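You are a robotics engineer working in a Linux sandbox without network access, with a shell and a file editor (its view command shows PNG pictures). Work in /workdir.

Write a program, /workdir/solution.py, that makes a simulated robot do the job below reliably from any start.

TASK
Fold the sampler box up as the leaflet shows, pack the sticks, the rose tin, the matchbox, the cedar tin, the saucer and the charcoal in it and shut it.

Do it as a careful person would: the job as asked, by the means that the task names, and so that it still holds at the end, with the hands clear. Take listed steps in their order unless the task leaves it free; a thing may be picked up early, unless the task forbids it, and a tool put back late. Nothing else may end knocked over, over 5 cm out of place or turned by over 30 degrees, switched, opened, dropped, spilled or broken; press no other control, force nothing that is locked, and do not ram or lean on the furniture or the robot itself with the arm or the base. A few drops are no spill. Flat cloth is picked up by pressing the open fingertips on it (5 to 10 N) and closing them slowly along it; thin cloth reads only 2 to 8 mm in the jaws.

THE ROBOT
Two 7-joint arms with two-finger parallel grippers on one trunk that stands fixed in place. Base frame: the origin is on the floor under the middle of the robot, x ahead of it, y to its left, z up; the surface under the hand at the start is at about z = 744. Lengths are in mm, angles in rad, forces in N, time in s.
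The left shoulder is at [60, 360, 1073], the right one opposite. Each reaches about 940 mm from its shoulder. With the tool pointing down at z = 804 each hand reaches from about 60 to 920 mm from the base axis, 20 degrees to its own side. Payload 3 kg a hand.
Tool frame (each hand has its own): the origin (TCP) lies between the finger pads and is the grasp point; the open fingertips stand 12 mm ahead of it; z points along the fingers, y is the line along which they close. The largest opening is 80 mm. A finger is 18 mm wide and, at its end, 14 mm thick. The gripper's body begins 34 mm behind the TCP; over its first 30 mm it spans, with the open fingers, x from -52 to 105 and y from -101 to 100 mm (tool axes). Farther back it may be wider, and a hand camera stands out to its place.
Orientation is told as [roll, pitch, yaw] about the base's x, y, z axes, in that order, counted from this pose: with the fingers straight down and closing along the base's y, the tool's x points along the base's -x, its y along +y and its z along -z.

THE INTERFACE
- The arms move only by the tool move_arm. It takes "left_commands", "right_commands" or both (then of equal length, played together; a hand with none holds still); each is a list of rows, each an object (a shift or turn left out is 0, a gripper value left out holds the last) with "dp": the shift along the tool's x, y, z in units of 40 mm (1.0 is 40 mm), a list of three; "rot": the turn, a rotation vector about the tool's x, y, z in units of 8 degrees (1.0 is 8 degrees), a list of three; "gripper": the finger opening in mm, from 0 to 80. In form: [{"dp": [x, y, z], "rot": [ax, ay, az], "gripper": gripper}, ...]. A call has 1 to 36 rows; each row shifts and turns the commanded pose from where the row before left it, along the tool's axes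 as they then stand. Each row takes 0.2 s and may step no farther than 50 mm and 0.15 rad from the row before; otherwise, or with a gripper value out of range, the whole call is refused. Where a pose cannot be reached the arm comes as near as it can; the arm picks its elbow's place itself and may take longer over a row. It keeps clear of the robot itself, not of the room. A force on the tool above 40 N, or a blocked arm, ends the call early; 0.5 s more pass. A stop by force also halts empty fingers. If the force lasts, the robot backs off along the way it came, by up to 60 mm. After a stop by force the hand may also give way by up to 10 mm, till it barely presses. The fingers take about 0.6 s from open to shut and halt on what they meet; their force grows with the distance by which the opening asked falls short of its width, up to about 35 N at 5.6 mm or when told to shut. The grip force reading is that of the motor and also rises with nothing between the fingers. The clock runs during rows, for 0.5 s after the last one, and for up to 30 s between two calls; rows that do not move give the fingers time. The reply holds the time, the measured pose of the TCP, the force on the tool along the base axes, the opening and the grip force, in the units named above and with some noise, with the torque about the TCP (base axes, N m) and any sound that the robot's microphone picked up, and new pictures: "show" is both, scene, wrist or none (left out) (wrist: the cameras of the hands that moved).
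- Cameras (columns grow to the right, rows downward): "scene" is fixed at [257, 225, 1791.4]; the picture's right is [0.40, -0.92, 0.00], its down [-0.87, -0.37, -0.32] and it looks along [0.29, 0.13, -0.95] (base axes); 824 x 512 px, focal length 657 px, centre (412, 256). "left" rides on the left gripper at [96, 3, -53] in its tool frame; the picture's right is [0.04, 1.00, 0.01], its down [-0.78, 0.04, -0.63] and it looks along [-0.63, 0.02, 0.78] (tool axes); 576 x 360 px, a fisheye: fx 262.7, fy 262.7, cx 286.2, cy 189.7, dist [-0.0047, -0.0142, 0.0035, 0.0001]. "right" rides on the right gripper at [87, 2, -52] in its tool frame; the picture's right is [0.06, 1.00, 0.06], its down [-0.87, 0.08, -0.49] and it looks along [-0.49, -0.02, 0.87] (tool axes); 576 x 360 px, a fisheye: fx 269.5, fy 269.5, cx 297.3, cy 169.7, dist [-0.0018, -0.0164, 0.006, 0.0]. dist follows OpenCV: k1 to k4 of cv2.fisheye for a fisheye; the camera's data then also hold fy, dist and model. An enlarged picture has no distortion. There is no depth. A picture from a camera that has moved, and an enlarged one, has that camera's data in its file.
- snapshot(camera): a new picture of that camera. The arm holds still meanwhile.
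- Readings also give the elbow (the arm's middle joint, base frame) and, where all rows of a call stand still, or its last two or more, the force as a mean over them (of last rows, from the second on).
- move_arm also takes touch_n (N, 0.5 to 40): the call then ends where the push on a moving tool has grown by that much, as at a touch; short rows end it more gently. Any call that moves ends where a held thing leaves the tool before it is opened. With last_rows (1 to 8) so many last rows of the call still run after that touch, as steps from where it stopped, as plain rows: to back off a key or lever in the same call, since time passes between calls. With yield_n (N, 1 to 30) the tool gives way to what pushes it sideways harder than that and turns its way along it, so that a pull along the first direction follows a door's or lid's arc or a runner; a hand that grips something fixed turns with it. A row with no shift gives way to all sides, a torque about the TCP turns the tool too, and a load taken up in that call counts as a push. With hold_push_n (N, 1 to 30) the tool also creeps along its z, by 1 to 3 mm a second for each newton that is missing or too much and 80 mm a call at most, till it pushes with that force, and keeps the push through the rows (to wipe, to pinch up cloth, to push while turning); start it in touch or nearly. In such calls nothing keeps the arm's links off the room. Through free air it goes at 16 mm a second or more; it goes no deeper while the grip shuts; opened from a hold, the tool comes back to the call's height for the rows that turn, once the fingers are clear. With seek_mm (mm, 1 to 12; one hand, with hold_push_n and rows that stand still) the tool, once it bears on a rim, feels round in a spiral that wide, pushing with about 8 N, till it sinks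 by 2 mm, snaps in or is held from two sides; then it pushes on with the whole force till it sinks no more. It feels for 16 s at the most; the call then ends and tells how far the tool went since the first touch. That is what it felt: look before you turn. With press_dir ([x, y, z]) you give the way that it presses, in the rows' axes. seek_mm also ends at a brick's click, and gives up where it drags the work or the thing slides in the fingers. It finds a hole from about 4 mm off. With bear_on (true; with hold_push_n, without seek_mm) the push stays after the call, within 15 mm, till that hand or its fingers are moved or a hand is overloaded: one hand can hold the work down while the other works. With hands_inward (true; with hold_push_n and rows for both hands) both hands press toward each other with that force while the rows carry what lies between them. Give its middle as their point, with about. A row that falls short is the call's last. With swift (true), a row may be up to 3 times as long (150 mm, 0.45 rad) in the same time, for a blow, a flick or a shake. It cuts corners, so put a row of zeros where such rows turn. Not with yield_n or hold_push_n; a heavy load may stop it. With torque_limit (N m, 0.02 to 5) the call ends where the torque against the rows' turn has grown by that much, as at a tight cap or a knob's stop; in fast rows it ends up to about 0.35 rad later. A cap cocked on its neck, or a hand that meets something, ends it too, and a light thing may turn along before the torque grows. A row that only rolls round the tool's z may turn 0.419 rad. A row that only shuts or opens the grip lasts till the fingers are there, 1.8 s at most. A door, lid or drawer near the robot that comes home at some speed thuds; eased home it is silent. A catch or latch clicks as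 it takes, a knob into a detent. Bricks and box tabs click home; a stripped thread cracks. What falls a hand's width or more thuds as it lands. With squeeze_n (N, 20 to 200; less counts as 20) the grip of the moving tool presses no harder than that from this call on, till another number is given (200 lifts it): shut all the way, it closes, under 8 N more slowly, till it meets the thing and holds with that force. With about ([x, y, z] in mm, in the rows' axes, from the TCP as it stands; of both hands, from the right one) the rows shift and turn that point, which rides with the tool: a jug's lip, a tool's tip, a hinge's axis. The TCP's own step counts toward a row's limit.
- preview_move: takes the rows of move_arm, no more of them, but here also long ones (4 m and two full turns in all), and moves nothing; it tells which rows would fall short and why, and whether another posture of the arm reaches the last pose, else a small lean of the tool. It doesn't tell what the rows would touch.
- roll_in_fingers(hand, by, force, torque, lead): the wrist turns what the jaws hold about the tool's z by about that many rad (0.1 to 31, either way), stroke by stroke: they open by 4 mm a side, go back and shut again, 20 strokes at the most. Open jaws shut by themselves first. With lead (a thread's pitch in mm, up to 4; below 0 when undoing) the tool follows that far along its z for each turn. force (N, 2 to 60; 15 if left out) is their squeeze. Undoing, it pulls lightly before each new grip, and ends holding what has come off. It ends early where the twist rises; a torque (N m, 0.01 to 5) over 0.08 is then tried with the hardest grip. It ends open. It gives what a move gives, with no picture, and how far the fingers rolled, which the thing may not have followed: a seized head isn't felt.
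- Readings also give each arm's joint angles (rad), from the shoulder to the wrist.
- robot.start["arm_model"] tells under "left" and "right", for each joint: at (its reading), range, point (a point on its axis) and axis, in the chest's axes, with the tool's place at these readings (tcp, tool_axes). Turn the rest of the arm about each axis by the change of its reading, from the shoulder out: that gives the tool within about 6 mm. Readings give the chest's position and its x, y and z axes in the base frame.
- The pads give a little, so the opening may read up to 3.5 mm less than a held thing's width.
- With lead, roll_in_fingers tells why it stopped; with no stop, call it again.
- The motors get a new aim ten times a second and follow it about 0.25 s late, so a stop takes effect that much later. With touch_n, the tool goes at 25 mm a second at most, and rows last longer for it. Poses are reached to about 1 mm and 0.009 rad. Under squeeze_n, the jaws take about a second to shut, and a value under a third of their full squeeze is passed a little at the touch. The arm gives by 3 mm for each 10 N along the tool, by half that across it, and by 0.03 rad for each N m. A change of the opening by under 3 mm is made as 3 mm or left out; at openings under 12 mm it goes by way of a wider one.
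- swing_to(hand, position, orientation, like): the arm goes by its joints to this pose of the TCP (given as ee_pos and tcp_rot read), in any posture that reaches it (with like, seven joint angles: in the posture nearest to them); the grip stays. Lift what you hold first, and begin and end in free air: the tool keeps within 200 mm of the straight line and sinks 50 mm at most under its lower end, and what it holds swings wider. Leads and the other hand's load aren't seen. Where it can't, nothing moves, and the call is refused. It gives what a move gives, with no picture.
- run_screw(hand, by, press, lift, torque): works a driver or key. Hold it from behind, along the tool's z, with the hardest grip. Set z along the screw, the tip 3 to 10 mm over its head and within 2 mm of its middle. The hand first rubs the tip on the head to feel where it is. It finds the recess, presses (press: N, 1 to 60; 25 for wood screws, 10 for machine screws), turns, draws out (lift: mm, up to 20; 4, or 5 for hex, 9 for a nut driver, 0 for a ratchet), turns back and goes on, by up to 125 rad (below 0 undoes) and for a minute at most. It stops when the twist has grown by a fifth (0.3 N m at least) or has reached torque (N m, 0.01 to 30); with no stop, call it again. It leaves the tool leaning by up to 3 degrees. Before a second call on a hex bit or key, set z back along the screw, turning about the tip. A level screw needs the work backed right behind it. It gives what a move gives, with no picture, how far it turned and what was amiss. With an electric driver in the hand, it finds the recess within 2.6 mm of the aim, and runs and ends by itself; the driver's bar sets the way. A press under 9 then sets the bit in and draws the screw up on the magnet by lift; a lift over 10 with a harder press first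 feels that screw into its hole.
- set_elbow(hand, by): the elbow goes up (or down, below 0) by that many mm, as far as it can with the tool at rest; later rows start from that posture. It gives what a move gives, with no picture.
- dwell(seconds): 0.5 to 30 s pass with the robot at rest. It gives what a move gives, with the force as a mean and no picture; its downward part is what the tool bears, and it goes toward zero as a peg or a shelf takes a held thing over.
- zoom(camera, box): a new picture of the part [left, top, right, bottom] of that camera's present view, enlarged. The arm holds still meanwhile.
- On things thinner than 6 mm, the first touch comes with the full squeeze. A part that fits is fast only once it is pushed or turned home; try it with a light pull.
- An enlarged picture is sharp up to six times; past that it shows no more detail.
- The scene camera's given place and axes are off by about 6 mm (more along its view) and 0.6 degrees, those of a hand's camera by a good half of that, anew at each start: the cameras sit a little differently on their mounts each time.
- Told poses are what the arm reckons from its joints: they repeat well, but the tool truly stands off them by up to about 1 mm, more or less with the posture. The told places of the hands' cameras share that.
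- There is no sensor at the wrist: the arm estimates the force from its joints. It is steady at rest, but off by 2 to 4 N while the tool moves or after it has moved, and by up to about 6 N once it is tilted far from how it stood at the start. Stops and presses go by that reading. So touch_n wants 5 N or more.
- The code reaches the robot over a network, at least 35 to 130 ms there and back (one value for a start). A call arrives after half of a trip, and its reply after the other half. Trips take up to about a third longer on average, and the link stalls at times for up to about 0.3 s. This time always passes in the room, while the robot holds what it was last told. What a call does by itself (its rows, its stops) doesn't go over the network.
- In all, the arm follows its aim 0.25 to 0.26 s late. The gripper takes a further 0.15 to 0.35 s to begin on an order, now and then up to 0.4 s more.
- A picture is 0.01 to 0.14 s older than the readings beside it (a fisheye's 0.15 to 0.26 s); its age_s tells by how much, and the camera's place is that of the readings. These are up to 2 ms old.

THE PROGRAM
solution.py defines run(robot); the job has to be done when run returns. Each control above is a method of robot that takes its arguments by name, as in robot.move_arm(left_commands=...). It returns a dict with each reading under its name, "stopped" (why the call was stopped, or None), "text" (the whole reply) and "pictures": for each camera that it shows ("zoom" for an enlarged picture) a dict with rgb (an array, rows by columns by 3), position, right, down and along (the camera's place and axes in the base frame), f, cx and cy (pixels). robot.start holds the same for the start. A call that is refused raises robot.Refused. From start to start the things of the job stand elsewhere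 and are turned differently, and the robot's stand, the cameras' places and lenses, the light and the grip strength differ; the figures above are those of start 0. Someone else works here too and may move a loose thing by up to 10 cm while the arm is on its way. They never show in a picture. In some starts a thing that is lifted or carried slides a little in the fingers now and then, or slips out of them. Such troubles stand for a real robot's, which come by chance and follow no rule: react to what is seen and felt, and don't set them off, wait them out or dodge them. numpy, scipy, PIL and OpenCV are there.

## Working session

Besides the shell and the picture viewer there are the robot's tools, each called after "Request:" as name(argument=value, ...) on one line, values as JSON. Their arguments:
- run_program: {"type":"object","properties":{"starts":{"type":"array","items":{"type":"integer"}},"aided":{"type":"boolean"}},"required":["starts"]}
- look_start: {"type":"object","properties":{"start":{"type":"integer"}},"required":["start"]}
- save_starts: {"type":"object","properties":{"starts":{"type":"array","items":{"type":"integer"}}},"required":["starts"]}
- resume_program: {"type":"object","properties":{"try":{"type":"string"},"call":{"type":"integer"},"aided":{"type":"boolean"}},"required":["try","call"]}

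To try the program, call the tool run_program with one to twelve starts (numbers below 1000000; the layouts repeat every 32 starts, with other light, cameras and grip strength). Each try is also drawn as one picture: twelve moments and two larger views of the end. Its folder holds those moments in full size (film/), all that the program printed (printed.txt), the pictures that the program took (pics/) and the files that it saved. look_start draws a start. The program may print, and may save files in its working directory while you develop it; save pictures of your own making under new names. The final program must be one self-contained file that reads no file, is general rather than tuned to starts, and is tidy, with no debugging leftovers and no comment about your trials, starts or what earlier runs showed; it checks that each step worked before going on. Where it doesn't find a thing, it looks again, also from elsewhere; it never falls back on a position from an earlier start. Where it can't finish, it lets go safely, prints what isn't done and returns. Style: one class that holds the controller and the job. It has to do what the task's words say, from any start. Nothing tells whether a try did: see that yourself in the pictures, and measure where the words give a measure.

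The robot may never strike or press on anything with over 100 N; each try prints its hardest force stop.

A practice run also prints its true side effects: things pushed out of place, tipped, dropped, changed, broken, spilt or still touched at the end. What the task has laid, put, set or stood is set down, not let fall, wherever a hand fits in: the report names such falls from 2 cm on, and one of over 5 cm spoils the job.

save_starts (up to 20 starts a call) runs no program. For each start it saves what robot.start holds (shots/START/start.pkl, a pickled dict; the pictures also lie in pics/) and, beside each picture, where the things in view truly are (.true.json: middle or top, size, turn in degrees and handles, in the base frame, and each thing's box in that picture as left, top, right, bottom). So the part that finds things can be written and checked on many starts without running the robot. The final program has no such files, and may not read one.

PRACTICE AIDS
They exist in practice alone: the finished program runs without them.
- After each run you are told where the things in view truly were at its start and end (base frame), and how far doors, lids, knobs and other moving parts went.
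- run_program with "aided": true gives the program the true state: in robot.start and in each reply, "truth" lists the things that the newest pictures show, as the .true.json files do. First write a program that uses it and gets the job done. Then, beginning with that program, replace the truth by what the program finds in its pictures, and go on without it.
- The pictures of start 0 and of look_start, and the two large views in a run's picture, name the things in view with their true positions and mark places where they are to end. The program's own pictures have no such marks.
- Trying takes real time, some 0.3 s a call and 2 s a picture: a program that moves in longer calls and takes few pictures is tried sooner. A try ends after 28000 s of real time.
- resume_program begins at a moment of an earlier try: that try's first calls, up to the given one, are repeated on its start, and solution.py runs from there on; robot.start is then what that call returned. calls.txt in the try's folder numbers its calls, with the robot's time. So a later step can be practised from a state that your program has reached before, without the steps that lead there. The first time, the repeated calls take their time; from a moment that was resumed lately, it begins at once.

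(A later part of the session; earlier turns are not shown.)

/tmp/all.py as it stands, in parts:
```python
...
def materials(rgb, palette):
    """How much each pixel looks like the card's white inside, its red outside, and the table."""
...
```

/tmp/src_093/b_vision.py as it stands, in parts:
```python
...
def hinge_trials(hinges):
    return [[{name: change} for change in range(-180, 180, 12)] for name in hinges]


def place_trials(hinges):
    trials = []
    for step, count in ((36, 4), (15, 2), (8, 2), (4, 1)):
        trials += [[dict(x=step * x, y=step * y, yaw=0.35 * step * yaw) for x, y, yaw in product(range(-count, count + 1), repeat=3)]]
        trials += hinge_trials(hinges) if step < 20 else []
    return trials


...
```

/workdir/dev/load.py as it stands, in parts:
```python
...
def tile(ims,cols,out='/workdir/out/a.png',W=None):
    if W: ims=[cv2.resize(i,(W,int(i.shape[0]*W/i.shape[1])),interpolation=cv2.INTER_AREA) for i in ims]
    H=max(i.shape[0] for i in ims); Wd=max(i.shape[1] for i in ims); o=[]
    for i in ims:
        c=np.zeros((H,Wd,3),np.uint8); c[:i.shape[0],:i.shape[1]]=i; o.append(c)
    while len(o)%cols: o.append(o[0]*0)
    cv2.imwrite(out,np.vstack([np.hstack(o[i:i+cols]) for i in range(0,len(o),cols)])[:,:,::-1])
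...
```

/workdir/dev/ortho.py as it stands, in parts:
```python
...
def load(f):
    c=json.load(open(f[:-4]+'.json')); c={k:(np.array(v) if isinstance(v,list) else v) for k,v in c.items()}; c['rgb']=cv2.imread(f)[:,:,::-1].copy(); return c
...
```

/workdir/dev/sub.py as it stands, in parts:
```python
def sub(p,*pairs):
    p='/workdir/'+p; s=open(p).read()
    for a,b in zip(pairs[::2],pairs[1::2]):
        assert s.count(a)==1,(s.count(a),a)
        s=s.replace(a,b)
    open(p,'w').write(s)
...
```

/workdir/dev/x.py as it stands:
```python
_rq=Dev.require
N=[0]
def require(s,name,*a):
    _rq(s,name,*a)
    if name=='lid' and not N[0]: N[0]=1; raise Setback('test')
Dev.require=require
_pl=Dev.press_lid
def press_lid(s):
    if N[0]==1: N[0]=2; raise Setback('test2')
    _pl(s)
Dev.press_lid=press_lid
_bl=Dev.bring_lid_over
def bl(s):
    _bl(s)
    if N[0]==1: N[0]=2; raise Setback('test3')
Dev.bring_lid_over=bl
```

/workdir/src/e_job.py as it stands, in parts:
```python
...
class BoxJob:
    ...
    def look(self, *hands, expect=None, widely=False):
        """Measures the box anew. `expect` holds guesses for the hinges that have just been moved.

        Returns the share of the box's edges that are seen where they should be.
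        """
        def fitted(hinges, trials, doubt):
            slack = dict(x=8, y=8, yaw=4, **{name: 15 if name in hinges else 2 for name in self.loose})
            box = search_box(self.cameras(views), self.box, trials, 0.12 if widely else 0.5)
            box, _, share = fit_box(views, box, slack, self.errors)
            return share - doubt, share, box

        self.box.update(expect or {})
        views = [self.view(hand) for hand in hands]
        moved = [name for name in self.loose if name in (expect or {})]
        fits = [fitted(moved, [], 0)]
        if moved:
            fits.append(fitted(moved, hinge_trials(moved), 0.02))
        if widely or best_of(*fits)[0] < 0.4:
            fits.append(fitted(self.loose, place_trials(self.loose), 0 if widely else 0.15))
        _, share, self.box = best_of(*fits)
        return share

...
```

```bash
cd /workdir && cat src/f_fold.py
```

```text
    # ----- Folding ----------------------------------------------------------------------------

    def near_hold(self, angle, pitch=0, rise=0):
        """The right hand on the near side, which stands at `angle`; pitch lifts the lid's end."""
        foot = vec(0, -191, 0)
        point = vec(-86.5 - 40 * cos(angle), -20, 1.5 + 40 * sin(angle))
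        return self.pose(foot + rx(pitch) @ (point - foot) + vec(0, 0, rise),
                         rx(pitch) @ ry(angle - 90) @ rz(90), (0, 0, 0))

    def far_hold(self, angle=90, pitch=0, rise=0):
        """The left hand on the far side; a pitch below zero lifts the front end."""
        foot = vec(0, 86.5, 0)
        point = vec(86.5 + 40 * cos(angle), 65, 1.5 + 40 * sin(angle))
        return self.pose(foot + rx(pitch) @ (point - foot) + vec(0, 0, rise),
                         rx(pitch) @ ry(90 - angle) @ rx(-12) @ rz(-90), (0, 0, 0))

    def front_hold(self, pitch=0, rise=0):
        """The right hand on the finished front wall; pitch lifts the lid's end."""
        foot = vec(0, -88, 0)
        return self.pose(foot + rx(pitch) @ (vec(0, -83.2, 26) - foot) + vec(0, 0, rise), rx(pitch) @ rz(180))

    def best_place(self, tasks):
        """Where the box should lie for the arms to follow tasks(), a list of hands with their poses."""
        now, best = self.box, (0, None)
        depths = sorted((55, 75, 95, 120, 145, 170, 200), key=lambda depth: abs(depth - 95) + 2 * abs(depth - self.from_edge()))
        for skew, aside, depth in product((0, -8, -16, -24), sorted({0, self.leeway}), depths):
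            x, y, _ = self.table_point(depth, self.station - aside)
            self.box = dict(now, x=x, y=y, yaw=self.edge[1] + skew)
            enough = 0.25 if skew or aside else 0.6
            if best[0] < enough and self.on_table(edges_at(self.box)[0])[:, 0].max() < LEAFLET_FOOT - 15:
                ease = min(self.ease(hand, poses) for hand, poses in tasks())
                best = best_of(best, (ease, self.box))
        self.box = now
        if best[1] is None:
            raise Setback('there is no place for the box that both arms reach')
        return best[1]

    def overhang_place(self):
        """The nearest place, by drawing only, at which the near side stands out over the table's edge."""
        front, rear = self.from_edge((0, -167, 0)), self.from_edge((0, 320, 0))
        share = (167 - 20) / 487
        skew = self.box['yaw'] - self.edge[1]
        for _ in range(3):
            goal = (116 - 9 * abs(math.tan(math.radians(skew)))) * cos(skew)
            if self.from_edge((0, -20, 0)) < goal + 3:
                return None
            if front < goal:
                ends = front, front + (goal - front) / share
            else:
                ends = (goal - share * min(rear, goal)) / (1 - share), min(rear, goal)
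            skew = math.degrees(math.asin((ends[0] - ends[1]) / 487))
        yaw = self.edge[1] + skew
        x, y, _ = self.to_base((0, -167, 0)) + rz(self.edge[1])[:, 0] * (ends[0] - front) + 167 * rz(yaw)[:, 1]
        return dict(x=x, y=y, yaw=yaw)

    def draw_to_edge(self):
        """Draws the blank by its two ends till a finger can get under the near side."""
        def pusher(hand, gap, z, lean):
            if hand == 'left':
                return self.pose((76.5 + gap, 319, z), ry(-lean), (9, 0, TIP), 0)
            return self.pose((84 + gap, -167, z), ry(-lean) @ rz(180), (-9, 0, TIP), 0)

        for _ in range(3):
            goal = self.overhang_place()
            if goal is None:
                return
            lean = {hand: self.lean_to_reach(hand, lambda lean: pusher(hand, 5, 0, lean), range(least, 46))
                    for hand, least in zip(HANDS, (3, 26))}
            for hand in HANDS:
                self.travel(hand, *[pusher(hand, gap, z, lean[hand]) for gap, z in ((5, 60), (5, 0), (-70, 0))])
            for gap, z, stride in ((5, 15, 20), (5, 0.4, 3), (0, 0.4, 3)):
                self.move(*[[pusher(hand, gap, z, lean[hand])] for hand in HANDS], stride=stride)
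            self.box.update(goal)
            self.move(*[[pusher(hand, 0, 0.4, lean[hand])] for hand in HANDS], stride=5, hold=1)
            self.move(*[[pusher(hand, 4, 8, lean[hand]), pusher(hand, 4, 110, lean[hand])] for hand in HANDS], hold=1)
            self.look(*HANDS)
        raise Setback('the blank does not come to the edge of the table')

    def raise_near_side(self):
        """Lifts the near side from below, creases it and takes it in the right hand."""
        def holder(z):
            return self.pose((45, 68, z), rx(-15) @ rz(-90), grip=70)

        def lifter(x, z, lean=20, y=-20):
            return self.pose((x, y, z), ry(-lean) @ rz(90), (0, 30, TIP), 60)

        def over():
            return [lifter(-86.5 - 40 * cos(a) + 2.5 * sin(a), 1.5 + 38 * sin(a) + 2.5 * cos(a)) for a in (88, 105, 118, 130)]

        if self.box['near side'] > 55:
            return
        self.draw_to_edge()
        arc = [lifter(-79.2 - 49 * cos(a), -9 + 49 * sin(a) - a / 10) for a in (0, 8, 16, 24, 32, 40, 50, 60, 70)]
        self.travel('left', holder(70), holder(-4), beside=over()[-1])
        self.go('left', holder(12), stride=25)
        self.travel('right', lifter(-142, 60, y=-90), lifter(-142, 10), lifter(-142, -9), arc[-1], over()[-1], self.near_hold(66))
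        self.go('right', lifter(-142, 10), stride=25)
        self.move([holder(-4)], [lifter(-142, -9)], stride=1.5, hold=1)
        self.go('right', *arc, stride=8, hold=1)
        self.look(*HANDS, expect={'near side': 65})
        self.require('near side', 45)
        self.go('right', *over(), stride=6, hold=1)
        self.look(*HANDS, expect={'near side': 128})
        self.require('near side', 112)
        self.go('right', self.near_hold(68), stride=10)
        self.close_on('right', 'near side', CARD)
        self.go('left', holder(30), self.pose((60, 200, 130), rx(-15) @ rz(-90)))

    def raise_far_side(self):
        """Tilts the far side off the table, hooks it up, creases it and takes it in the left hand."""
        def hook(x, z, lean):
            return self.pose((x, 50, z), ry(lean) @ rx(-8) @ rz(-90), (0, 40, TIP), 80)

        def over():
            return [hook(86.5 + 40 * cos(a) - 2.5 * sin(a), 1.5 + 40 * sin(a) + 2.5 * cos(a), 10) for a in (105, 118, 130)]

        def stroke():
            return [hook(143, 70, 16), hook(143, 3, 16), hook(114, 16, -9), over()[-1], self.far_hold()]

        if self.box['far side'] > 55:
            return
        self.pinch('right', 'near side', CARD, self.near_hold(self.box['near side']), self.near_hold(76))
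        self.box = self.best_place(lambda: [('left', stroke()), ('right', [self.near_hold(66, 6, 4), self.near_hold(76)])])
        self.go('right', self.near_hold(70, rise=1), self.near_hold(70), stride=8, twist=2, hold=1)
        self.look(*HANDS, expect={'near side': 70})
        self.travel('left', *stroke())
        self.go('right', self.near_hold(66, 6, 4), hold=2)
        x, _, z = self.tilted_point('far side', (135.5, 50, 0), pitch=6, lift=22)
        if z < 12:
            raise Setback('the blank slid in the fingers')
        self.go('left', hook(x + 7, 16, 16), stride=15)
        self.go('left', hook(x + 7, 3, 16), hook(x - 7, 3, 16), stride=4)
        self.move([hook(126, 3, 8), hook(124, 3, 0), hook(120, 10, -5), hook(114, 16, -9)],
                  [self.near_hold(72, 3, 2)] + [self.near_hold(76)] * 3, stride=8)
        self.move([hook(102, 26, 0), hook(86, 32, 10)], [self.near_hold(73), self.near_hold(70)], stride=8, hold=1)
        self.look(*HANDS, expect={'far side': 84})
        self.require('far side', 55)
        self.go('left', *over(), stride=6, hold=1)
        self.look(*HANDS, expect={'far side': 128})
        self.require('far side', 112)
        self.go('left', self.far_hold(85), stride=15)
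        self.close_on('left', 'far side', CARD)
        self.release('right')
        self.go('right', backed(self.aim['right'], 40), self.pose((-60, -130, 110), rz(90)))

    def tilted_point(self, panel, point, **guess):
        """Where a point of the blank is, in the box frame, while the right hand tilts it."""
        slack = dict(x=8, y=8, yaw=4, lift=10, pitch=4, roll=4)
        box = fit_box([self.view(hand) for hand in HANDS], dict(self.box, **guess), slack, self.errors)[0]
        position, axes = panel_frames(box)[panel]
        return self.to_box(position + axes @ point)

    def shift_blank(self, *strokes):
        """Takes the blank by its far side to a place where the right hand can make these strokes."""
        self.pinch('left', 'far side', CARD, self.far_hold(self.box['far side']), self.far_hold())
        self.box = self.best_place(lambda: [('left', [self.far_hold()])] + [('right', stroke()) for stroke in strokes])
        self.go('left', self.far_hold(), self.far_hold(rise=-2), stride=8, twist=3, hold=1)
        self.look(*HANDS, expect={'near side': 62, 'far side': 90})

    def ear_stroke(self, hand, sign, way=BACK_EAR_WAY, height=20):
        """Poses with which the shut fingers push an ear round; the way is given for the far back ear."""
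        end = 1 if hand == 'left' else -1

        def pusher(x, y, z):
            def leaning(lean):
                return self.pose((sign * x + 20 * sin(lean), end * y, z), ry(-lean) @ rx(-15 * end) @ rz(-90 * end), grip=0)
            return leaning(self.lean_to_reach(hand, leaning, range(-15 if hand == 'left' else 0, 16)))

        return [pusher(*way[0], 80), *[pusher(x, y, height) for x, y in way], pusher(*way[-1], 80)]

    def sweep_ear(self, hand, stroke):
        self.travel(hand, *stroke)
        self.go(hand, raised(stroke[0], -15, 0), hold=2)
        self.go(hand, stroke[1], stride=8)
        self.go(hand, *stroke[2:], stride=12, hold=1)

    def fold_front_ears(self):
        """Turns both front ears in; the near one less, as its side still leans out."""
        def near():
            return self.ear_stroke('right', -1, LEANING_EAR_WAY, 28)

        def far():
            return self.ear_stroke('right', 1, FRONT_EAR_WAY)

        for name, stroke, least, rest in (('near front ear', near, 42, 62), ('far front ear', far, 70, 82)):
            if self.box[name] < least:
                self.shift_blank(stroke)
                self.sweep_ear('right', stroke())
                self.look(*HANDS, expect={name: rest})
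                self.require(name, least)

    def roll_front_wall(self):
        """Raises the front wall and rolls the inner wall over both ears, leaving the jaws astride it."""
        def lifter(y, z):
            return self.pose((20, y, z), rx(15) @ rz(90), (-9, 0, TIP), 10)

        def roller(x, y, z, lean):
            return self.pose((x, y, z), ry(-lean) @ rz(90), (-9, -40, TIP), 80)

        def turner(yaw, lean):
            return self.pose((0, -62, 35), rz(yaw - 90) @ ry(lean) @ rz(90), (0, -47, TIP))

        def fork(z, opening):
            return self.pose((0, -66, z), rz(180), (0, -opening / 2, TIP), opening)

        def turning():
            return [turner(yaw, 15) for yaw in range(90, 166, 15)] + [turner(180, 0)]

        def stroke():
            return [lifter(-200, 70), lifter(-200, 6), lifter(-60, 72), roller(-46, -58, 65, 24), roller(-7, -54, 35, 0),
                    *turning(), fork(20, 24)]

        self.shift_blank(stroke)
        self.travel('right', *stroke())
        self.move([self.far_hold(83, pitch=-4.5)], [lifter(-200, 70)])
        self.go('right', lifter(-200, 15), stride=15)
        self.go('right', lifter(-200, 6), lifter(-185, 6), stride=4)
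        self.move([self.far_hold(83, rise=-2)], [lifter(-180, 12)], stride=4)
        self.go('right', *[lifter(*point) for point in ((-176, 25), (-168, 40), (-157, 50), (-135, 64), (-110, 76), (-90, 84))],
                stride=10)
        self.go('left', self.far_hold(rise=-2), hold=1)
        self.look(*HANDS, expect={'front wall': 77, 'wall top': 29, 'inner wall': 7, 'near front ear': 84, 'far front ear': 89})
        self.require('front wall', 55)
        self.go('right', lifter(-75, 82), lifter(-60, 72), stride=10)
        self.jaws['right'] = 80
        self.go('right', roller(-46, -58, 70, 0), roller(-46, -58, 68, 12), roller(-46, -58, 65, 24), stride=10)
        self.go('right', roller(-10, -58, 65, 22), stride=8)
        self.go('right', roller(-7, -50, 54, 12), roller(-7, -52, 44, 4), roller(-7, -54, 35, 0), stride=4, hold=1)
        self.go('right', *turning(), hold=1)
        self.look(*HANDS, expect={'front wall': 90, 'wall top': 97, 'inner wall': 31, 'near side': 90, 'near front ear': 90})
        self.require('front wall', 78)
        self.release('left')
        self.go('right', *[fork(35, opening) for opening in range(75, 23, -5)], fork(20, 24), stride=3)
        self.go('left', self.far_hold(rise=60), self.within_reach('left', self.pose((20, 170, 120), rx(-12) @ rz(-90))))

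    def lock_front_wall(self):
        """Squeezes the doubled wall together and presses it down, so that its tabs click into their slots.

        The tabs scrape over the floor, which takes several squeezes.
        """
        def astride(z, y=-83, grip=None):
            return self.pose((0, y, z), rz(180), grip=grip)

        def squeeze():
            for _ in range(8):
                if self.grip('right', 0, hold=0) < 10.5:
                    return
                self.grip('right', self.opening('right') + 8, hold=0)
            raise Setback('the inner wall does not go down')

        for force, stride in ((33, 0.8), (38, 1.2), (38, 2.5)):
            self.go('right', astride(18, -81), stride=3)
            squeeze()
            self.look(*HANDS, expect={'wall top': 71, 'inner wall': 108})
            self.grip('right', 15, hold=0)
            self.go('right', astride(12), stride=3)
            squeeze()
            self.touch('right', astride(-14), force - 2, stride)
            self.grip('right', 13, hold=0)
            self.touch('right', astride(-18), force if self.clicks < 2 else 22, stride)
            self.go('right', astride(14), astride(14, grip=30 if self.clicks >= 2 else 15), stride=3, hold=2)
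            if self.clicks >= 2:
                break
        else:
            raise Setback('the tabs do not take')
        self.loose = [name for name in HINGES if name not in LOCKED]
        self.go('right', astride(80), hold=1)
        self.look(*HANDS, expect=dict.fromkeys(LOCKED, 90))
        self.leeway = round(FREED - self.shift_station(FREED, WORK_SPACE))

    def fold_back_ears(self):
        for name, sign in (('near back ear', -1), ('far back ear', 1)):
            if self.box[name] < 83:
                self.shift_tray(lambda: [('left', self.ear_stroke('left', sign))])
                self.sweep_ear('left', self.ear_stroke('left', sign))
                self.look('left', expect={name: 90})
                self.require(name, 83)

    def shift_tray(self, tasks):
        """Slides the tray to a place that suits the tasks, and holds it down there."""
        now, hold = self.box, self.front_hold()
        self.box = goal = self.best_place(lambda: tasks() + [('right', [self.front_hold(), self.front_hold(10)])])
        there = self.front_hold(), self.front_hold(10)
        self.box = now
        self.pinch('right', 'front wall', 3 * CARD, hold, *there)
        self.go('right', hold, stride=3)
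        ahead = self.shifted('left', (0, max(self.to_box(vec(goal['x'], goal['y'], 0))[1], 0), 0))
        self.box = goal
        self.move([ahead], [self.front_hold()], stride=10, twist=2)
        self.go('right', self.front_hold(rise=-5), stride=3, hold=1)
        self.look(*HANDS)

    def raise_back_wall(self):
        """Stands the back wall and the lid up to crease them, then lays the lid back on the table."""
        def lifter(y, z, lean=35):
            return self.pose((0, y, z), rx(-lean) @ rz(-90), (-9, 0, -6), 0)

        def on_arc(angle):
            return lifter(86.5 + 250 * cos(angle), 1.5 + 250 * sin(angle))

        def stroke():
            return [lifter(365, 120), lifter(365, 62), on_arc(45), on_arc(92), lifter(74, 246, 48), lifter(101, 70, 44), lifter(330, 120),
                    self.pose((0, 330, 0), rz(-90)), self.pose((0, 147, 0), rz(-90))]

        self.shift_tray(lambda: [('left', stroke())])
        self.travel('left', *stroke())
        self.go('right', self.front_hold(10))
        self.go('left', lifter(365, 62), lifter(328, 62), stride=10)
        self.move([on_arc(16)], [self.front_hold(rise=-2)], twist=3.5)
        self.go('left', *[on_arc(angle) for angle in (25, 35, 45, 55, 65, 75, 85, 92)], stride=25)
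        self.go('left', lifter(74, 246, 48), lifter(88, 170, 48), lifter(101, 70, 44), stride=15, hold=1)
        self.look(*HANDS, expect={'back wall': 88, 'lid': 14})
        self.require('back wall', 70)
        self.go('left', lifter(200, 90, 44), lifter(320, 130), self.pose((0, 300, 250), rz(-90)), stride=25)
        self.go('left', self.within_reach('left', self.pose((-30, 200, 270), rz(-20), grip=80)), hold=2)
        self.look(*HANDS, expect={'back wall': 36, 'lid': 12})

    def lay_lid_flat(self):
        def presser(share, along=195):
            wall, lid = share * self.box['back wall'], share * (self.box['back wall'] + self.box['lid'])
            point = (0, 86.5 + 49 * cos(wall) + along * cos(lid), 3 + 49 * sin(wall) + along * sin(lid))
            return self.pose(point, rz(-90), (9, 0, TIP), 60)

        arc = [presser(share) for share in np.linspace(1.15, 0.04, 10)]
        self.travel('left', *arc, presser(0, 10), height=250)
        self.go('left', *arc, stride=15)
        self.go('left', presser(0), stride=3, hold=1)
        self.go('left', *arc[:2:-1], hold=1)
        self.look(*HANDS, expect={'back wall': 15, 'lid': -3})
        self.go('left', self.pose((0, 160, 120), rx(-10) @ rz(-90)), self.pose((0, 145, 25), rx(-10) @ rz(-90)), stride=25)
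        self.go('left', self.pose((0, 147, 0), rx(-10) @ rz(-90)), stride=3, hold=2)
        self.go('left', self.pose((0, 240, 130), rz(-90)), hold=1)
        self.look('left', expect={'back wall': 4, 'lid': 3})

    def stand_up(self, name, right_over):
        """Hooks a wing or the flap up with one finger while the other holds the lid down.

        Creased right over, it springs back to upright; else it is left leaning outward.
        """
        _, hinge, outward, _ = PANELS[name]
        hinge, outward = vec(hinge[0], hinge[1] or 228, 0), vec(*outward, 0)
        yaw = 0 if name == 'flap' else -90
        sign = round(outward @ rz(yaw)[:, 1])

        def fork(out, z, lean, opening=80, finger=-1):
            return self.pose(hinge + out * outward + vec(0, 0, z), turn(np.cross((0, 0, 1), outward), lean) @ rz(yaw),
                             (0, finger * sign * opening / 2, TIP), opening)

        def stroke():
            return [fork(-40, 110, 0), fork(-24, 100, 14), fork(-24, 70, 18), fork(-52, 35, 18), fork(-55, 3, -25, 36), fork(-25, 0, 3, 36, 1),
                    fork(8, 35, 0, 36, 1), fork(-10, 120, 0, 36, 1)]

        self.shift_tray(lambda: [('left', stroke())])
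        self.travel('left', *stroke())
        position, axes = panel_frames(self.box)['lid']
        height = self.to_box(position + axes @ (hinge + 40 * outward))[2]
        self.move([fork(-24, 100, 14)], [self.front_hold(float(np.clip(8 - height / 6, 0, 8)))], hold=1)
        self.go('left', fork(-24, 70, 18), fork(-24, 35, 18), stride=20)
        self.go('left', fork(-52, 35, 18), stride=6)
        self.go('right', self.front_hold(rise=-8), stride=3)
        self.go('left', fork(-52, 20, 9), fork(-53, 4, 0), fork(-54, -1, -8), stride=4, hold=1)
        closing = ((68, -15), (57, -22), (46, -25), (36, -25)) if right_over else ((68, -13), (56, -19), (48, -23))
        for opening, lean in closing:
            self.go('left', fork(-55 if right_over else -53, -3 - 14 * sin(lean), lean, opening), stride=2, twist=2)
        if right_over:
            self.go('left', fork(-56, 3, -15, 36), fork(-59, 3, -5, 36), stride=3, twist=4)
            self.go('left', fork(-25, -1, 3, 36, 1), stride=1, twist=1.2, hold=2)
            self.go('left', fork(-20, 20, 0, 36, 1), fork(8, 35, 0, 36, 1), fork(8, 70, 0, 36, 1), stroke()[-1], stride=20, hold=1)
        else:
            self.go('left', fork(-53, 4, -8), fork(-53, 120, 0), stride=20, hold=1)
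        self.look('left', expect={name: 90 if right_over else 56, 'back wall': 2, 'lid': 3})
        self.require(name, 84 if right_over else 40)

    def set_for_packing(self):
        self.shift_tray(self.shutting_strokes)
        self.go('right', self.front_hold(), stride=3)
        self.release('right')
        self.go('right', self.front_hold(rise=90), hold=1)
        self.look(*HANDS)
        self.things.clear()
```

```bash
cd /workdir/dev && export OMP_NUM_THREADS=1 && time python3 t_look.py '093*' '095*' > /tmp/look_before.txt; tail -45 /tmp/look_before.txt
```

```text
093_start225 144 0.95 WT=29(6)e29 IW=-15(5)e7
093_start227 517 0.94 flap=84(91)e85
093_start227 553 0.81 lid=89(95)e-1
093_start227 576 0.67 lid=85(95)e-1 flap=66(83)e-1 NWg=75(93)e-1
093_start227 581 0.81 flap=72(83)e-1 NWg=72(93)e-1
093_start227 604 0.84 flap=70(84)e-1 FWg=66(91)e-1
093_start227 609 0.79 flap=74(84)e-1 FWg=69(91)e-1
093_start228 163 0.98 WT=29(23)e29
093_start230 130 0.89 WT=29(6)e29 IW=-17(5)e7
093_start230 513 0.96 err[2.5 -0.3] y0.3
093_start232 163 0.95 WT=29(7)e29 IW=-14(5)e7
093_start237 175 0.88 WT=90(81)e90 IW=91(98)e90
093_start237 400 0.91 WT=90(82)e-1 IW=90(97)e-1
093_start240 144 0.85 WT=29(6)e29 IW=-15(6)e7
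093_start245 129 0.96 WT=29(6)e29 IW=-14(5)e7
093_start246 286 0.95 err[2.4 1.3] y0.9
093_start246 292 0.80 err[2.0 1.6] y0.1
093_start246 543 0.70 err[-2.2 -1.9] y-0.0
093_start253 208 0.80 WT=90(81)e90 IW=91(98)e90
095_start227 516 0.31 BW=91(45)e-1 lid=50(25)e-1
095_start227 521 0.28 err[3.8 -8.5] y0.1 lid=54(25)e-1
095_start227 526 0.36 BW=92(45)e-1 lid=50(25)e-1
095_start227 535 0.32 BW=91(45)e-1 lid=50(25)e-1
095_start227 540 0.39 err[4.2 -8.2] y0.3 lid=55(25)e-1
095_start227 545 0.39 BW=91(45)e-1 lid=49(25)e-1
095_start227 554 0.32 BW=91(45)e-1 lid=50(25)e-1
095_start227 559 0.37 err[4.1 -8.3] y0.3 lid=55(25)e-1
095_start227 564 0.37 BW=92(45)e-1 lid=50(25)e-1
544 looks 28 bad; time mean 0.5 max 4.4
real	2m28.481s
user	4m42.243s
sys	0m4.218s
```

```bash
cd /workdir && dev/py <<'E'
from sub import *
sub('src/b_vision.py','''def place_trials(hinges):
    trials = []
    for step, count in ((36, 4), (15, 2), (8, 2), (4, 1)):
        trials += [[dict(x=step * x, y=step * y, yaw=0.35 * step * yaw) for x, y, yaw in product(range(-count, count + 1), repeat=3)]]
        trials += hinge_trials(hinges) if step < 20 else []
''','''def place_trials(hinges):
    trials = []
    wall_and_lid = [{'back wall': wall, 'lid': lid} for wall, lid in product(range(-96, 97, 12), repeat=2)]
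    for step, count in ((36, 4), (15, 2), (8, 2), (4, 1)):
        trials += [[dict(x=step * x, y=step * y, yaw=0.35 * step * yaw) for x, y, yaw in product(range(-count, count + 1), repeat=3)]]
        trials += [wall_and_lid, *hinge_trials(hinges)] if step < 20 else []
''')
E
cd dev; export OMP_NUM_THREADS=1; A=1 python3 t_look.py '095*' '093_start227/look5*' '093_start227/look6*'
```

```text
095_start227 494 0.79 
095_start227 503 0.84 
095_start227 516 0.31 BW=91(45)e-1 lid=50(25)e-1
095_start227 521 0.28 err[3.8 -8.5] y0.1 lid=54(25)e-1
095_start227 526 0.36 BW=92(45)e-1 lid=50(25)e-1
095_start227 535 0.32 BW=91(45)e-1 lid=50(25)e-1
095_start227 540 0.39 err[4.2 -8.2] y0.3 lid=55(25)e-1
095_start227 545 0.39 BW=91(45)e-1 lid=49(25)e-1
095_start227 554 0.32 BW=91(45)e-1 lid=50(25)e-1
095_start227 559 0.37 err[4.1 -8.3] y0.3 lid=55(25)e-1
095_start227 564 0.37 BW=92(45)e-1 lid=50(25)e-1
093_start227 503 0.89 
093_start227 509 0.61 
093_start227 517 0.94 flap=84(91)e85
093_start227 530 0.89 
093_start227 537 0.91 
093_start227 553 0.81 lid=89(95)e-1
093_start227 560 0.80 
093_start227 576 0.67 lid=85(95)e-1 flap=66(83)e-1 NWg=75(93)e-1
093_start227 581 0.81 flap=72(83)e-1 NWg=72(93)e-1
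093_start227 588 0.79 
093_start227 604 0.84 flap=70(84)e-1 FWg=66(91)e-1
093_start227 609 0.79 flap=74(84)e-1 FWg=69(91)e-1
093_start227 616 0.75 
24 looks 24 bad; time mean 3.0 max 5.1
```

```bash
cd /workdir && cat dev/load.py | head -30; dev/py <<'E'
import sys; sys.argv=['x']
from t_look import *
L=pickle.load(open('/workdir/runs/095_start227/look516.pkl','rb'))
print(L['before'])
print({k:v.get('now') for k,v in L['truth'].items() if 'box' in k})
ims=[]
for v in L['views']:
    m=materials(v['rgb'],v['palette']); ims+=[v['rgb'],np.uint8(np.clip(m,0,1)*255)]; print(len(v['blockers']),v['palette'])
tile(ims,2)
E
```

```text
import glob, pickle, json, time, sys, os
_s=''.join(open(_f).read() for _f in sorted(glob.glob('/workdir/src/*.py'))); open('/tmp/all.py','w').write(_s); exec(compile(_s,'/tmp/all.py','exec'))
np.set_printoptions(suppress=True, precision=1, linewidth=200)
def shot(n):
    st=pickle.load(open(f'/workdir/shots/{n}/start.pkl','rb')); T={}
    for c in ('scene','left','right'):
        for t in json.load(open(f'/workdir/shots/{n}/pics/000_{c}.true.json'))['things']: T[t['name']]=t
    return st,T
def loadpic(f):
    c=json.load(open(f[:-4]+'.json')); c={k:(np.array(v) if isinstance(v,list) else v) for k,v in c.items()}; c['rgb']=cv2.imread(f)[:,:,::-1].copy(); return c
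def truebox(T):
    b=T['sampler box']; return flat_box(b['centre'][0],b['centre'][1],(b['centre'][2]-1.5+b['foot_top_z'][0]+b['foot_top_z'][1]-3)/3,b['yaw'])
def tile(ims,cols,out='/workdir/out/a.png',W=None):
    if W: ims=[cv2.resize(i,(W,int(i.shape[0]*W/i.shape[1])),interpolation=cv2.INTER_AREA) for i in ims]
    H=max(i.shape[0] for i in ims); Wd=max(i.shape[1] for i in ims); o=[]
    for i in ims:
        c=np.zeros((H,Wd,3),np.uint8); c[:i.shape[0],:i.shape[1]]=i; o.append(c)
    while len(o)%cols: o.append(o[0]*0)
    cv2.imwrite(out,np.vstack([np.hstack(o[i:i+cols]) for i in range(0,len(o),cols)])[:,:,::-1])
def mkview(c,name,box,blockers=()):
    white=palette_of(c,box,list(blockers),[vec(0,.03),vec(.12,.28)])
    return dict(c,name=name,materials=materials(c['rgb'],white),brightness=c['rgb'][...,1:].astype(np.float32).mean(2),blockers=list(blockers))
def draw(view,box,err,k=2):
    cam=corrected(view,err); im=cv2.resize(view['rgb'],None,fx=k,fy=k,interpolation=cv2.INTER_CUBIC)
    ids,px,nr,kind=expected_edges(cam,box,view['blockers']); off=seek_edges(view,px,nr,kind,np.full(len(px),3.))
    for p,o,q in zip(px,off,kind): cv2.circle(im,tuple(np.int32(((p+.5)*k-.5)*16).tolist()),24,((0,255,0) if not q else (0,255,255)) if abs(o)<2 else (0,0,255),-1,shift=4)
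    return im
({'x': np.float64(435.39269153679857), 'y': np.float64(-64.55057616225935), 'z': np.float64(731.8), 'yaw': np.float64(-8.205871990555487), 'lift': 0.0, 'pitch': 0.0, 'roll': 0.0, 'front wall': 90, 'wall top': 90, 'inner wall': 90, 'back wall': np.float64(91.81639292625913), 'lid': np.float64(50.12276206584262), 'flap': np.float64(53.06364995372225), 'near side': 90, 'near front ear': 90, 'near back ear': np.float64(91.09012573590616), 'near wing': np.float64(94.3423644699431), 'far side': 90, 'far front ear': 90, 'far back ear': np.float64(91.45919307102787), 'far wing': np.float64(94.4779421684603)}, {'widely': True})
{'sampler box left side': 89.2, 'sampler box': None, 'matchbox': None, 'sampler box lid': 25.4, 'sampler box right lid wing': 93.6, 'sampler box wall top': 88.8, 'sampler box inner wall': 90.3, 'sampler box inside': None, 'box leaflet': None, 'sampler box left lid wing': 94.3, 'sampler box back wall': 45.1, 'sampler box front wall': 89.4, 'sampler box lid flap': 54.6}
10 [array([0. , 0.1], dtype=float32), array([0.1, 0.3], dtype=float32)]
10 [array([0., 0.], dtype=float32), array([0.1, 0.2], dtype=float32)]
```

View /workdir/out/a.png

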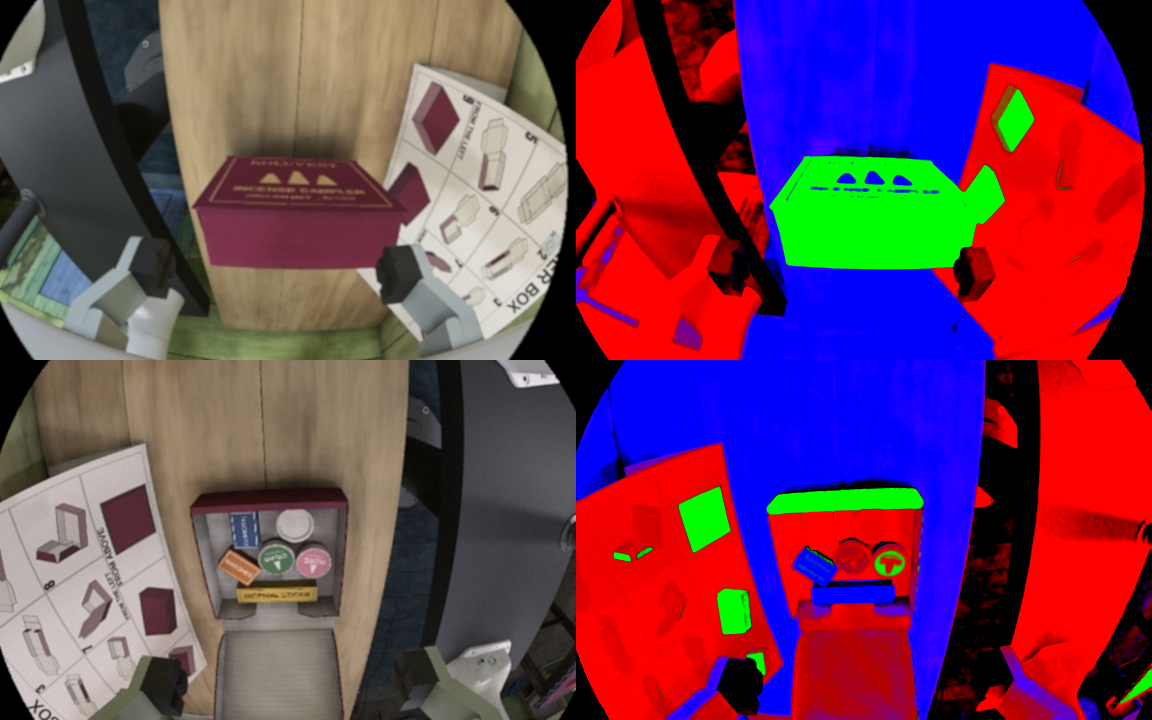

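```bash
cd /workdir && dev/py <<'E'
from sub import *
sub('src/b_vision.py','''    wall_and_lid = [{'back wall': wall, 'lid': lid} for wall, lid in product(range(-96, 97, 12), repeat=2)]
''','','[wall_and_lid, *hinge_trials(hinges)] if step < 20','hinge_trials(hinges) if step < 20',
'''    return [[{name: change} for change in range(-180, 180, 12)] for name in hinges]
''','''    """Turns of one hinge after another; the back wall and the lid, which spring back together, also as a pair."""
    pair = [{'back wall': wall, 'lid': lid} for wall, lid in product(range(-96, 97, 12), repeat=2)]
    return [pair] * (set(pair[0]) <= set(hinges)) + [[{name: change} for change in range(-180, 180, 12)] for name in hinges]
''')
sub('src/e_job.py',"if name in (expect or {})]","if widely or name in (expect or {})]")
E
cd dev; export OMP_NUM_THREADS=1; python3 t_look.py '093*' '095*' > /tmp/look_after.txt; diff /tmp/look_before.txt /tmp/look_after.txt
```

```text
7c7
< 093_start227 609 0.79 flap=74(84)e-1 FWg=69(91)e-1
---
> 093_start227 609 0.80 flap=74(84)e-1 FWg=65(91)e-1
20,29c20
< 095_start227 516 0.31 BW=91(45)e-1 lid=50(25)e-1
< 095_start227 521 0.28 err[3.8 -8.5] y0.1 lid=54(25)e-1
< 095_start227 526 0.36 BW=92(45)e-1 lid=50(25)e-1
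< 095_start227 535 0.32 BW=91(45)e-1 lid=50(25)e-1
< 095_start227 540 0.39 err[4.2 -8.2] y0.3 lid=55(25)e-1
< 095_start227 545 0.39 BW=91(45)e-1 lid=49(25)e-1
< 095_start227 554 0.32 BW=91(45)e-1 lid=50(25)e-1
< 095_start227 559 0.37 err[4.1 -8.3] y0.3 lid=55(25)e-1
< 095_start227 564 0.37 BW=92(45)e-1 lid=50(25)e-1
< 544 looks 28 bad; time mean 0.5 max 4.4
---
> 544 looks 19 bad; time mean 0.7 max 6.4
```

```bash
cd /workdir && X=dev/x.py MF=3 dev/build 093_start227 487
```

```text
(no output)
```

Request:
resume_program(try="093_start227", call=487, aided=true)

```text
start 227: the program ran to its end; ended at 863 s after 84 calls; force stops 0; side effects: none; picture: runs/096_start227/film.png
truly, at the start (base frame, mm): sampler box middle [411.0, 17.0, 733.0], turned -2.0 degrees; sticks middle [441.0, -325.0, 741.0], turned -124.0 degrees; sampler box inside top [411.0, 19.0, 734.0], turned -2.0 degrees; rose tin middle [621.0, -443.0, 742.0], turned -10.0 degrees; matchbox middle [635.0, -351.0, 739.0], turned 47.0 degrees; cedar tin middle [318.0, -318.0, 742.0], turned 91.0 degrees; saucer middle [295.0, -252.0, 740.0], turned 175.0 degrees; charcoal middle [549.0, -322.0, 741.0], turned -64.0 degrees; box leaflet middle [688.0, -54.0, 864.0], turned -98.0 degrees; sampler box right side middle [522.0, 13.0, 733.0], turned to 0.0 degrees (shut 90.0, open 0.0); sampler box right back ear middle [526.0, 123.0, 733.0], turned to 0.0 degrees (shut 90.0, open 0.0); sampler box right front ear middle [518.0, -100.0, 733.0], turned to -0.0 degrees (shut 90.0, open 0.0); sampler box back wall middle [415.0, 128.0, 733.0], turned to -0.0 degrees (shut 90.0, open 0.0); sampler box front wall middle [407.0, -94.0, 733.0], turned to -0.0 degrees (shut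 90.0, open 0.0); sampler box wall top middle [406.0, -122.0, 733.0], turned to -0.0 degrees (shut 90.0, open 0.0); sampler box right lid wing middle [520.0, 233.0, 733.0], turned to 0.0 degrees (shut 90.0, open 0.0)
truly, at the end (base frame, mm): sampler box inside top [435.0, -64.0, 734.0], turned -9.0 degrees; sampler box wall top middle [423.0, -149.0, 782.0], turned to 88.8 degrees (shut 90.0, open 0.0); sampler box front wall middle [422.0, -152.0, 758.0], turned to 89.4 degrees (shut 90.0, open 0.0); sampler box inner wall middle [423.0, -145.0, 758.0], turned to 90.3 degrees (shut 90.0, open 0.0); yellow leaf bowl middle [518.0, 487.0, 746.0], turned -83.0 degrees; sampler box lid flap middle [424.0, -140.0, 755.0], turned to 85.0 degrees (shut 90.0, open 0.0); sampler box left front ear middle [366.0, -140.0, 758.0], turned to 89.6 degrees (shut 90.0, open 0.0); sampler box lid middle [436.0, -59.0, 779.0], turned to 94.7 degrees (shut 90.0, open 0.0); sampler box right side middle [521.0, -79.0, 758.0], turned to 89.6 degrees (shut 90.0, open 0.0); pink leaf bowl middle [602.0, 475.0, 746.0], turned -133.0 degrees; sampler box left lid wing middle [356.0, -49.0, 760.0], turned to 93.2 degrees (shut 90.0, open 0.0); sampler box left side middle [349.0, -53.0, 758.0], turned to 89.6 degrees (shut 90.0, open 0.0); box leaflet middle [688.0, -54.0, 864.0], turned -98.0 degrees; sampler box back wall middle [448.0, 21.0, 758.0], turned to 87.6 degrees (shut 90.0, open 0.0); sampler box left back ear middle [389.0, 25.0, 758.0], turned to 89.5 degrees (shut 90.0, open 0.0); burner leaflet middle [786.0, 619.0, 864.0], turned -98.0 degrees
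truly, parts that move: sampler box right side turns from 90 (shut) to 0 (open) degrees: 0 at the start, 0 to 89.6 on the way, 89.6 at the end; sampler box right back ear turns from 90 (shut) to 0 (open) degrees: 0 at the start, 0 to 90.1 on the way, 89.3 at the end; sampler box right front ear turns from 90 (shut) to 0 (open) degrees: -0 at the start, -0 to 89.6 on the way, 89.6 at the end; sampler box back wall turns from 90 (shut) to 0 (open) degrees: -0 at the start, -0 to 90.5 on the way, 87.6 at the end; sampler box front wall turns from 90 (shut) to 0 (open) degrees: -0 at the start, -0 to 89.4 on the way, 89.4 at the end; sampler box wall top turns from 90 (shut) to 0 (open) degrees: -0 at the start, -0 to 88.8 on the way, 88.8 at the end; sampler box right lid wing turns from 90 (shut) to 0 (open) degrees: 0 at the start, 0 to 93.6 on the way, 91.5 at the end; sampler box inner wall turns from 90 (shut) to 0 (open) degrees: 90.4 at the start, 90.3 to 90.4 on the way, 90.3 at the end
shut the lid test
shut the lid test3
```

```bash
cd /workdir && dev/lg 096 | cut -c1-200 | tail -30; dev/build final && wc solution.py
```

```text
  L #554 review:7 0.32 mv[1 -1 -0] err[-0.4 0.9 -0.3] y0.5
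  L #559 review:7 0.37 mv[-5 7 -0] err[5.2 -7.7 -0.3] y0.3 BW=101? lid=55(25)
  L #564 review:7 0.37 mv[1 -1 -0] err[-0.0 0.9 -0.3] y0.2 BW=92(45) lid=50(25)
!! SETBACK the box is not seen well enough [('review', 1200)]
  L #567 setback  err[0.7 -0.4 -0.3] y0.2
!! FAIL RuntimeError('dev stop') [('attempt', 2058), ('report', 2195)]
  ! q left [1.957, -0.73, -1.265, 2.396, -0.773, 1.147, -0.543]
  ! q right [0.454, -0.443, -0.08, 2.681, -0.042, 0.901, -1.021]
  L #570 fail  err[0.7 -0.4 -0.3] y0.2
shut the lid the box is not seen well enough
shut the lid the box is not seen well enough
shut the lid the box is not seen well enough
#### runs/096_start227
== shut_lid MARK 487 0s
  L #494 bring_lid_over:9 0.81 mv[-1 1 0] err[0.3 0.5 -0.3] y0.4 FW=90 WT=90 IW=90 lid=5? flap=53 NS=90 NFE=90 NBE=92? NWg=94? FS=90 FFE=90 FBE=92? FWg=94?
  L #503 bring_lid_over:18 0.85 mv[-0 0 0] err[0.4 0.4 -0.3] y0.3 BW=92 lid=50 NBE=92(90) NWg=94 FBE=92(90) FWg=94
!! SETBACK test [('shut_lid', 1982), ('bring_lid_over', 2020)]
  L #506 setback  err[0.4 0.4 -0.3] y0.3
  L #516 review:7 0.84 mv[1 -1 0] err[-0.1 0.9 -0.3] y0.2 BW=44 lid=27 flap=59(55)
  L #523 bring_lid_over:9 0.82 mv[-0 1 -1] err[0.3 -0.1 -0.3] y0.8
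  L #532 bring_lid_over:18 0.85 mv[-0 0 0] err[0.6 -0.5 -0.3] y0.4 BW=91 lid=51
  L #538 bring_lid_over:24 0.65 mv[-0 -1 -0] err[-0.4 0.2 -0.3] y-0.4 lid=70 flap=51(54)
  L #546 bring_lid_over:32 0.94 mv[0 -0 -0] err[-0.5 -0.4 -0.3] y-0.3 BW=88 lid=85 flap=84(91)
!! SETBACK test3 [('shut_lid', 1982)]
  L #549 setback  err[-0.5 -0.4 -0.3] y-0.3
  L #559 review:7 0.89 mv[-0 -0 0] err[-0.3 -0.0 -0.3] y-0.3 flap=87(91)
  L #567 press_lid:5 0.86 mv[-1 0 0] err[0.4 -0.4 -0.3] y-0.3 lid=94 flap=85
== END MARK 571 152s
shut the lid test
shut the lid test3
  2098  13205 111302 solution.pysed: can't read runs/085_start1/log.txt: No such file or directory
sed: can't read runs/085_start4/log.txt: No such file or directory
```

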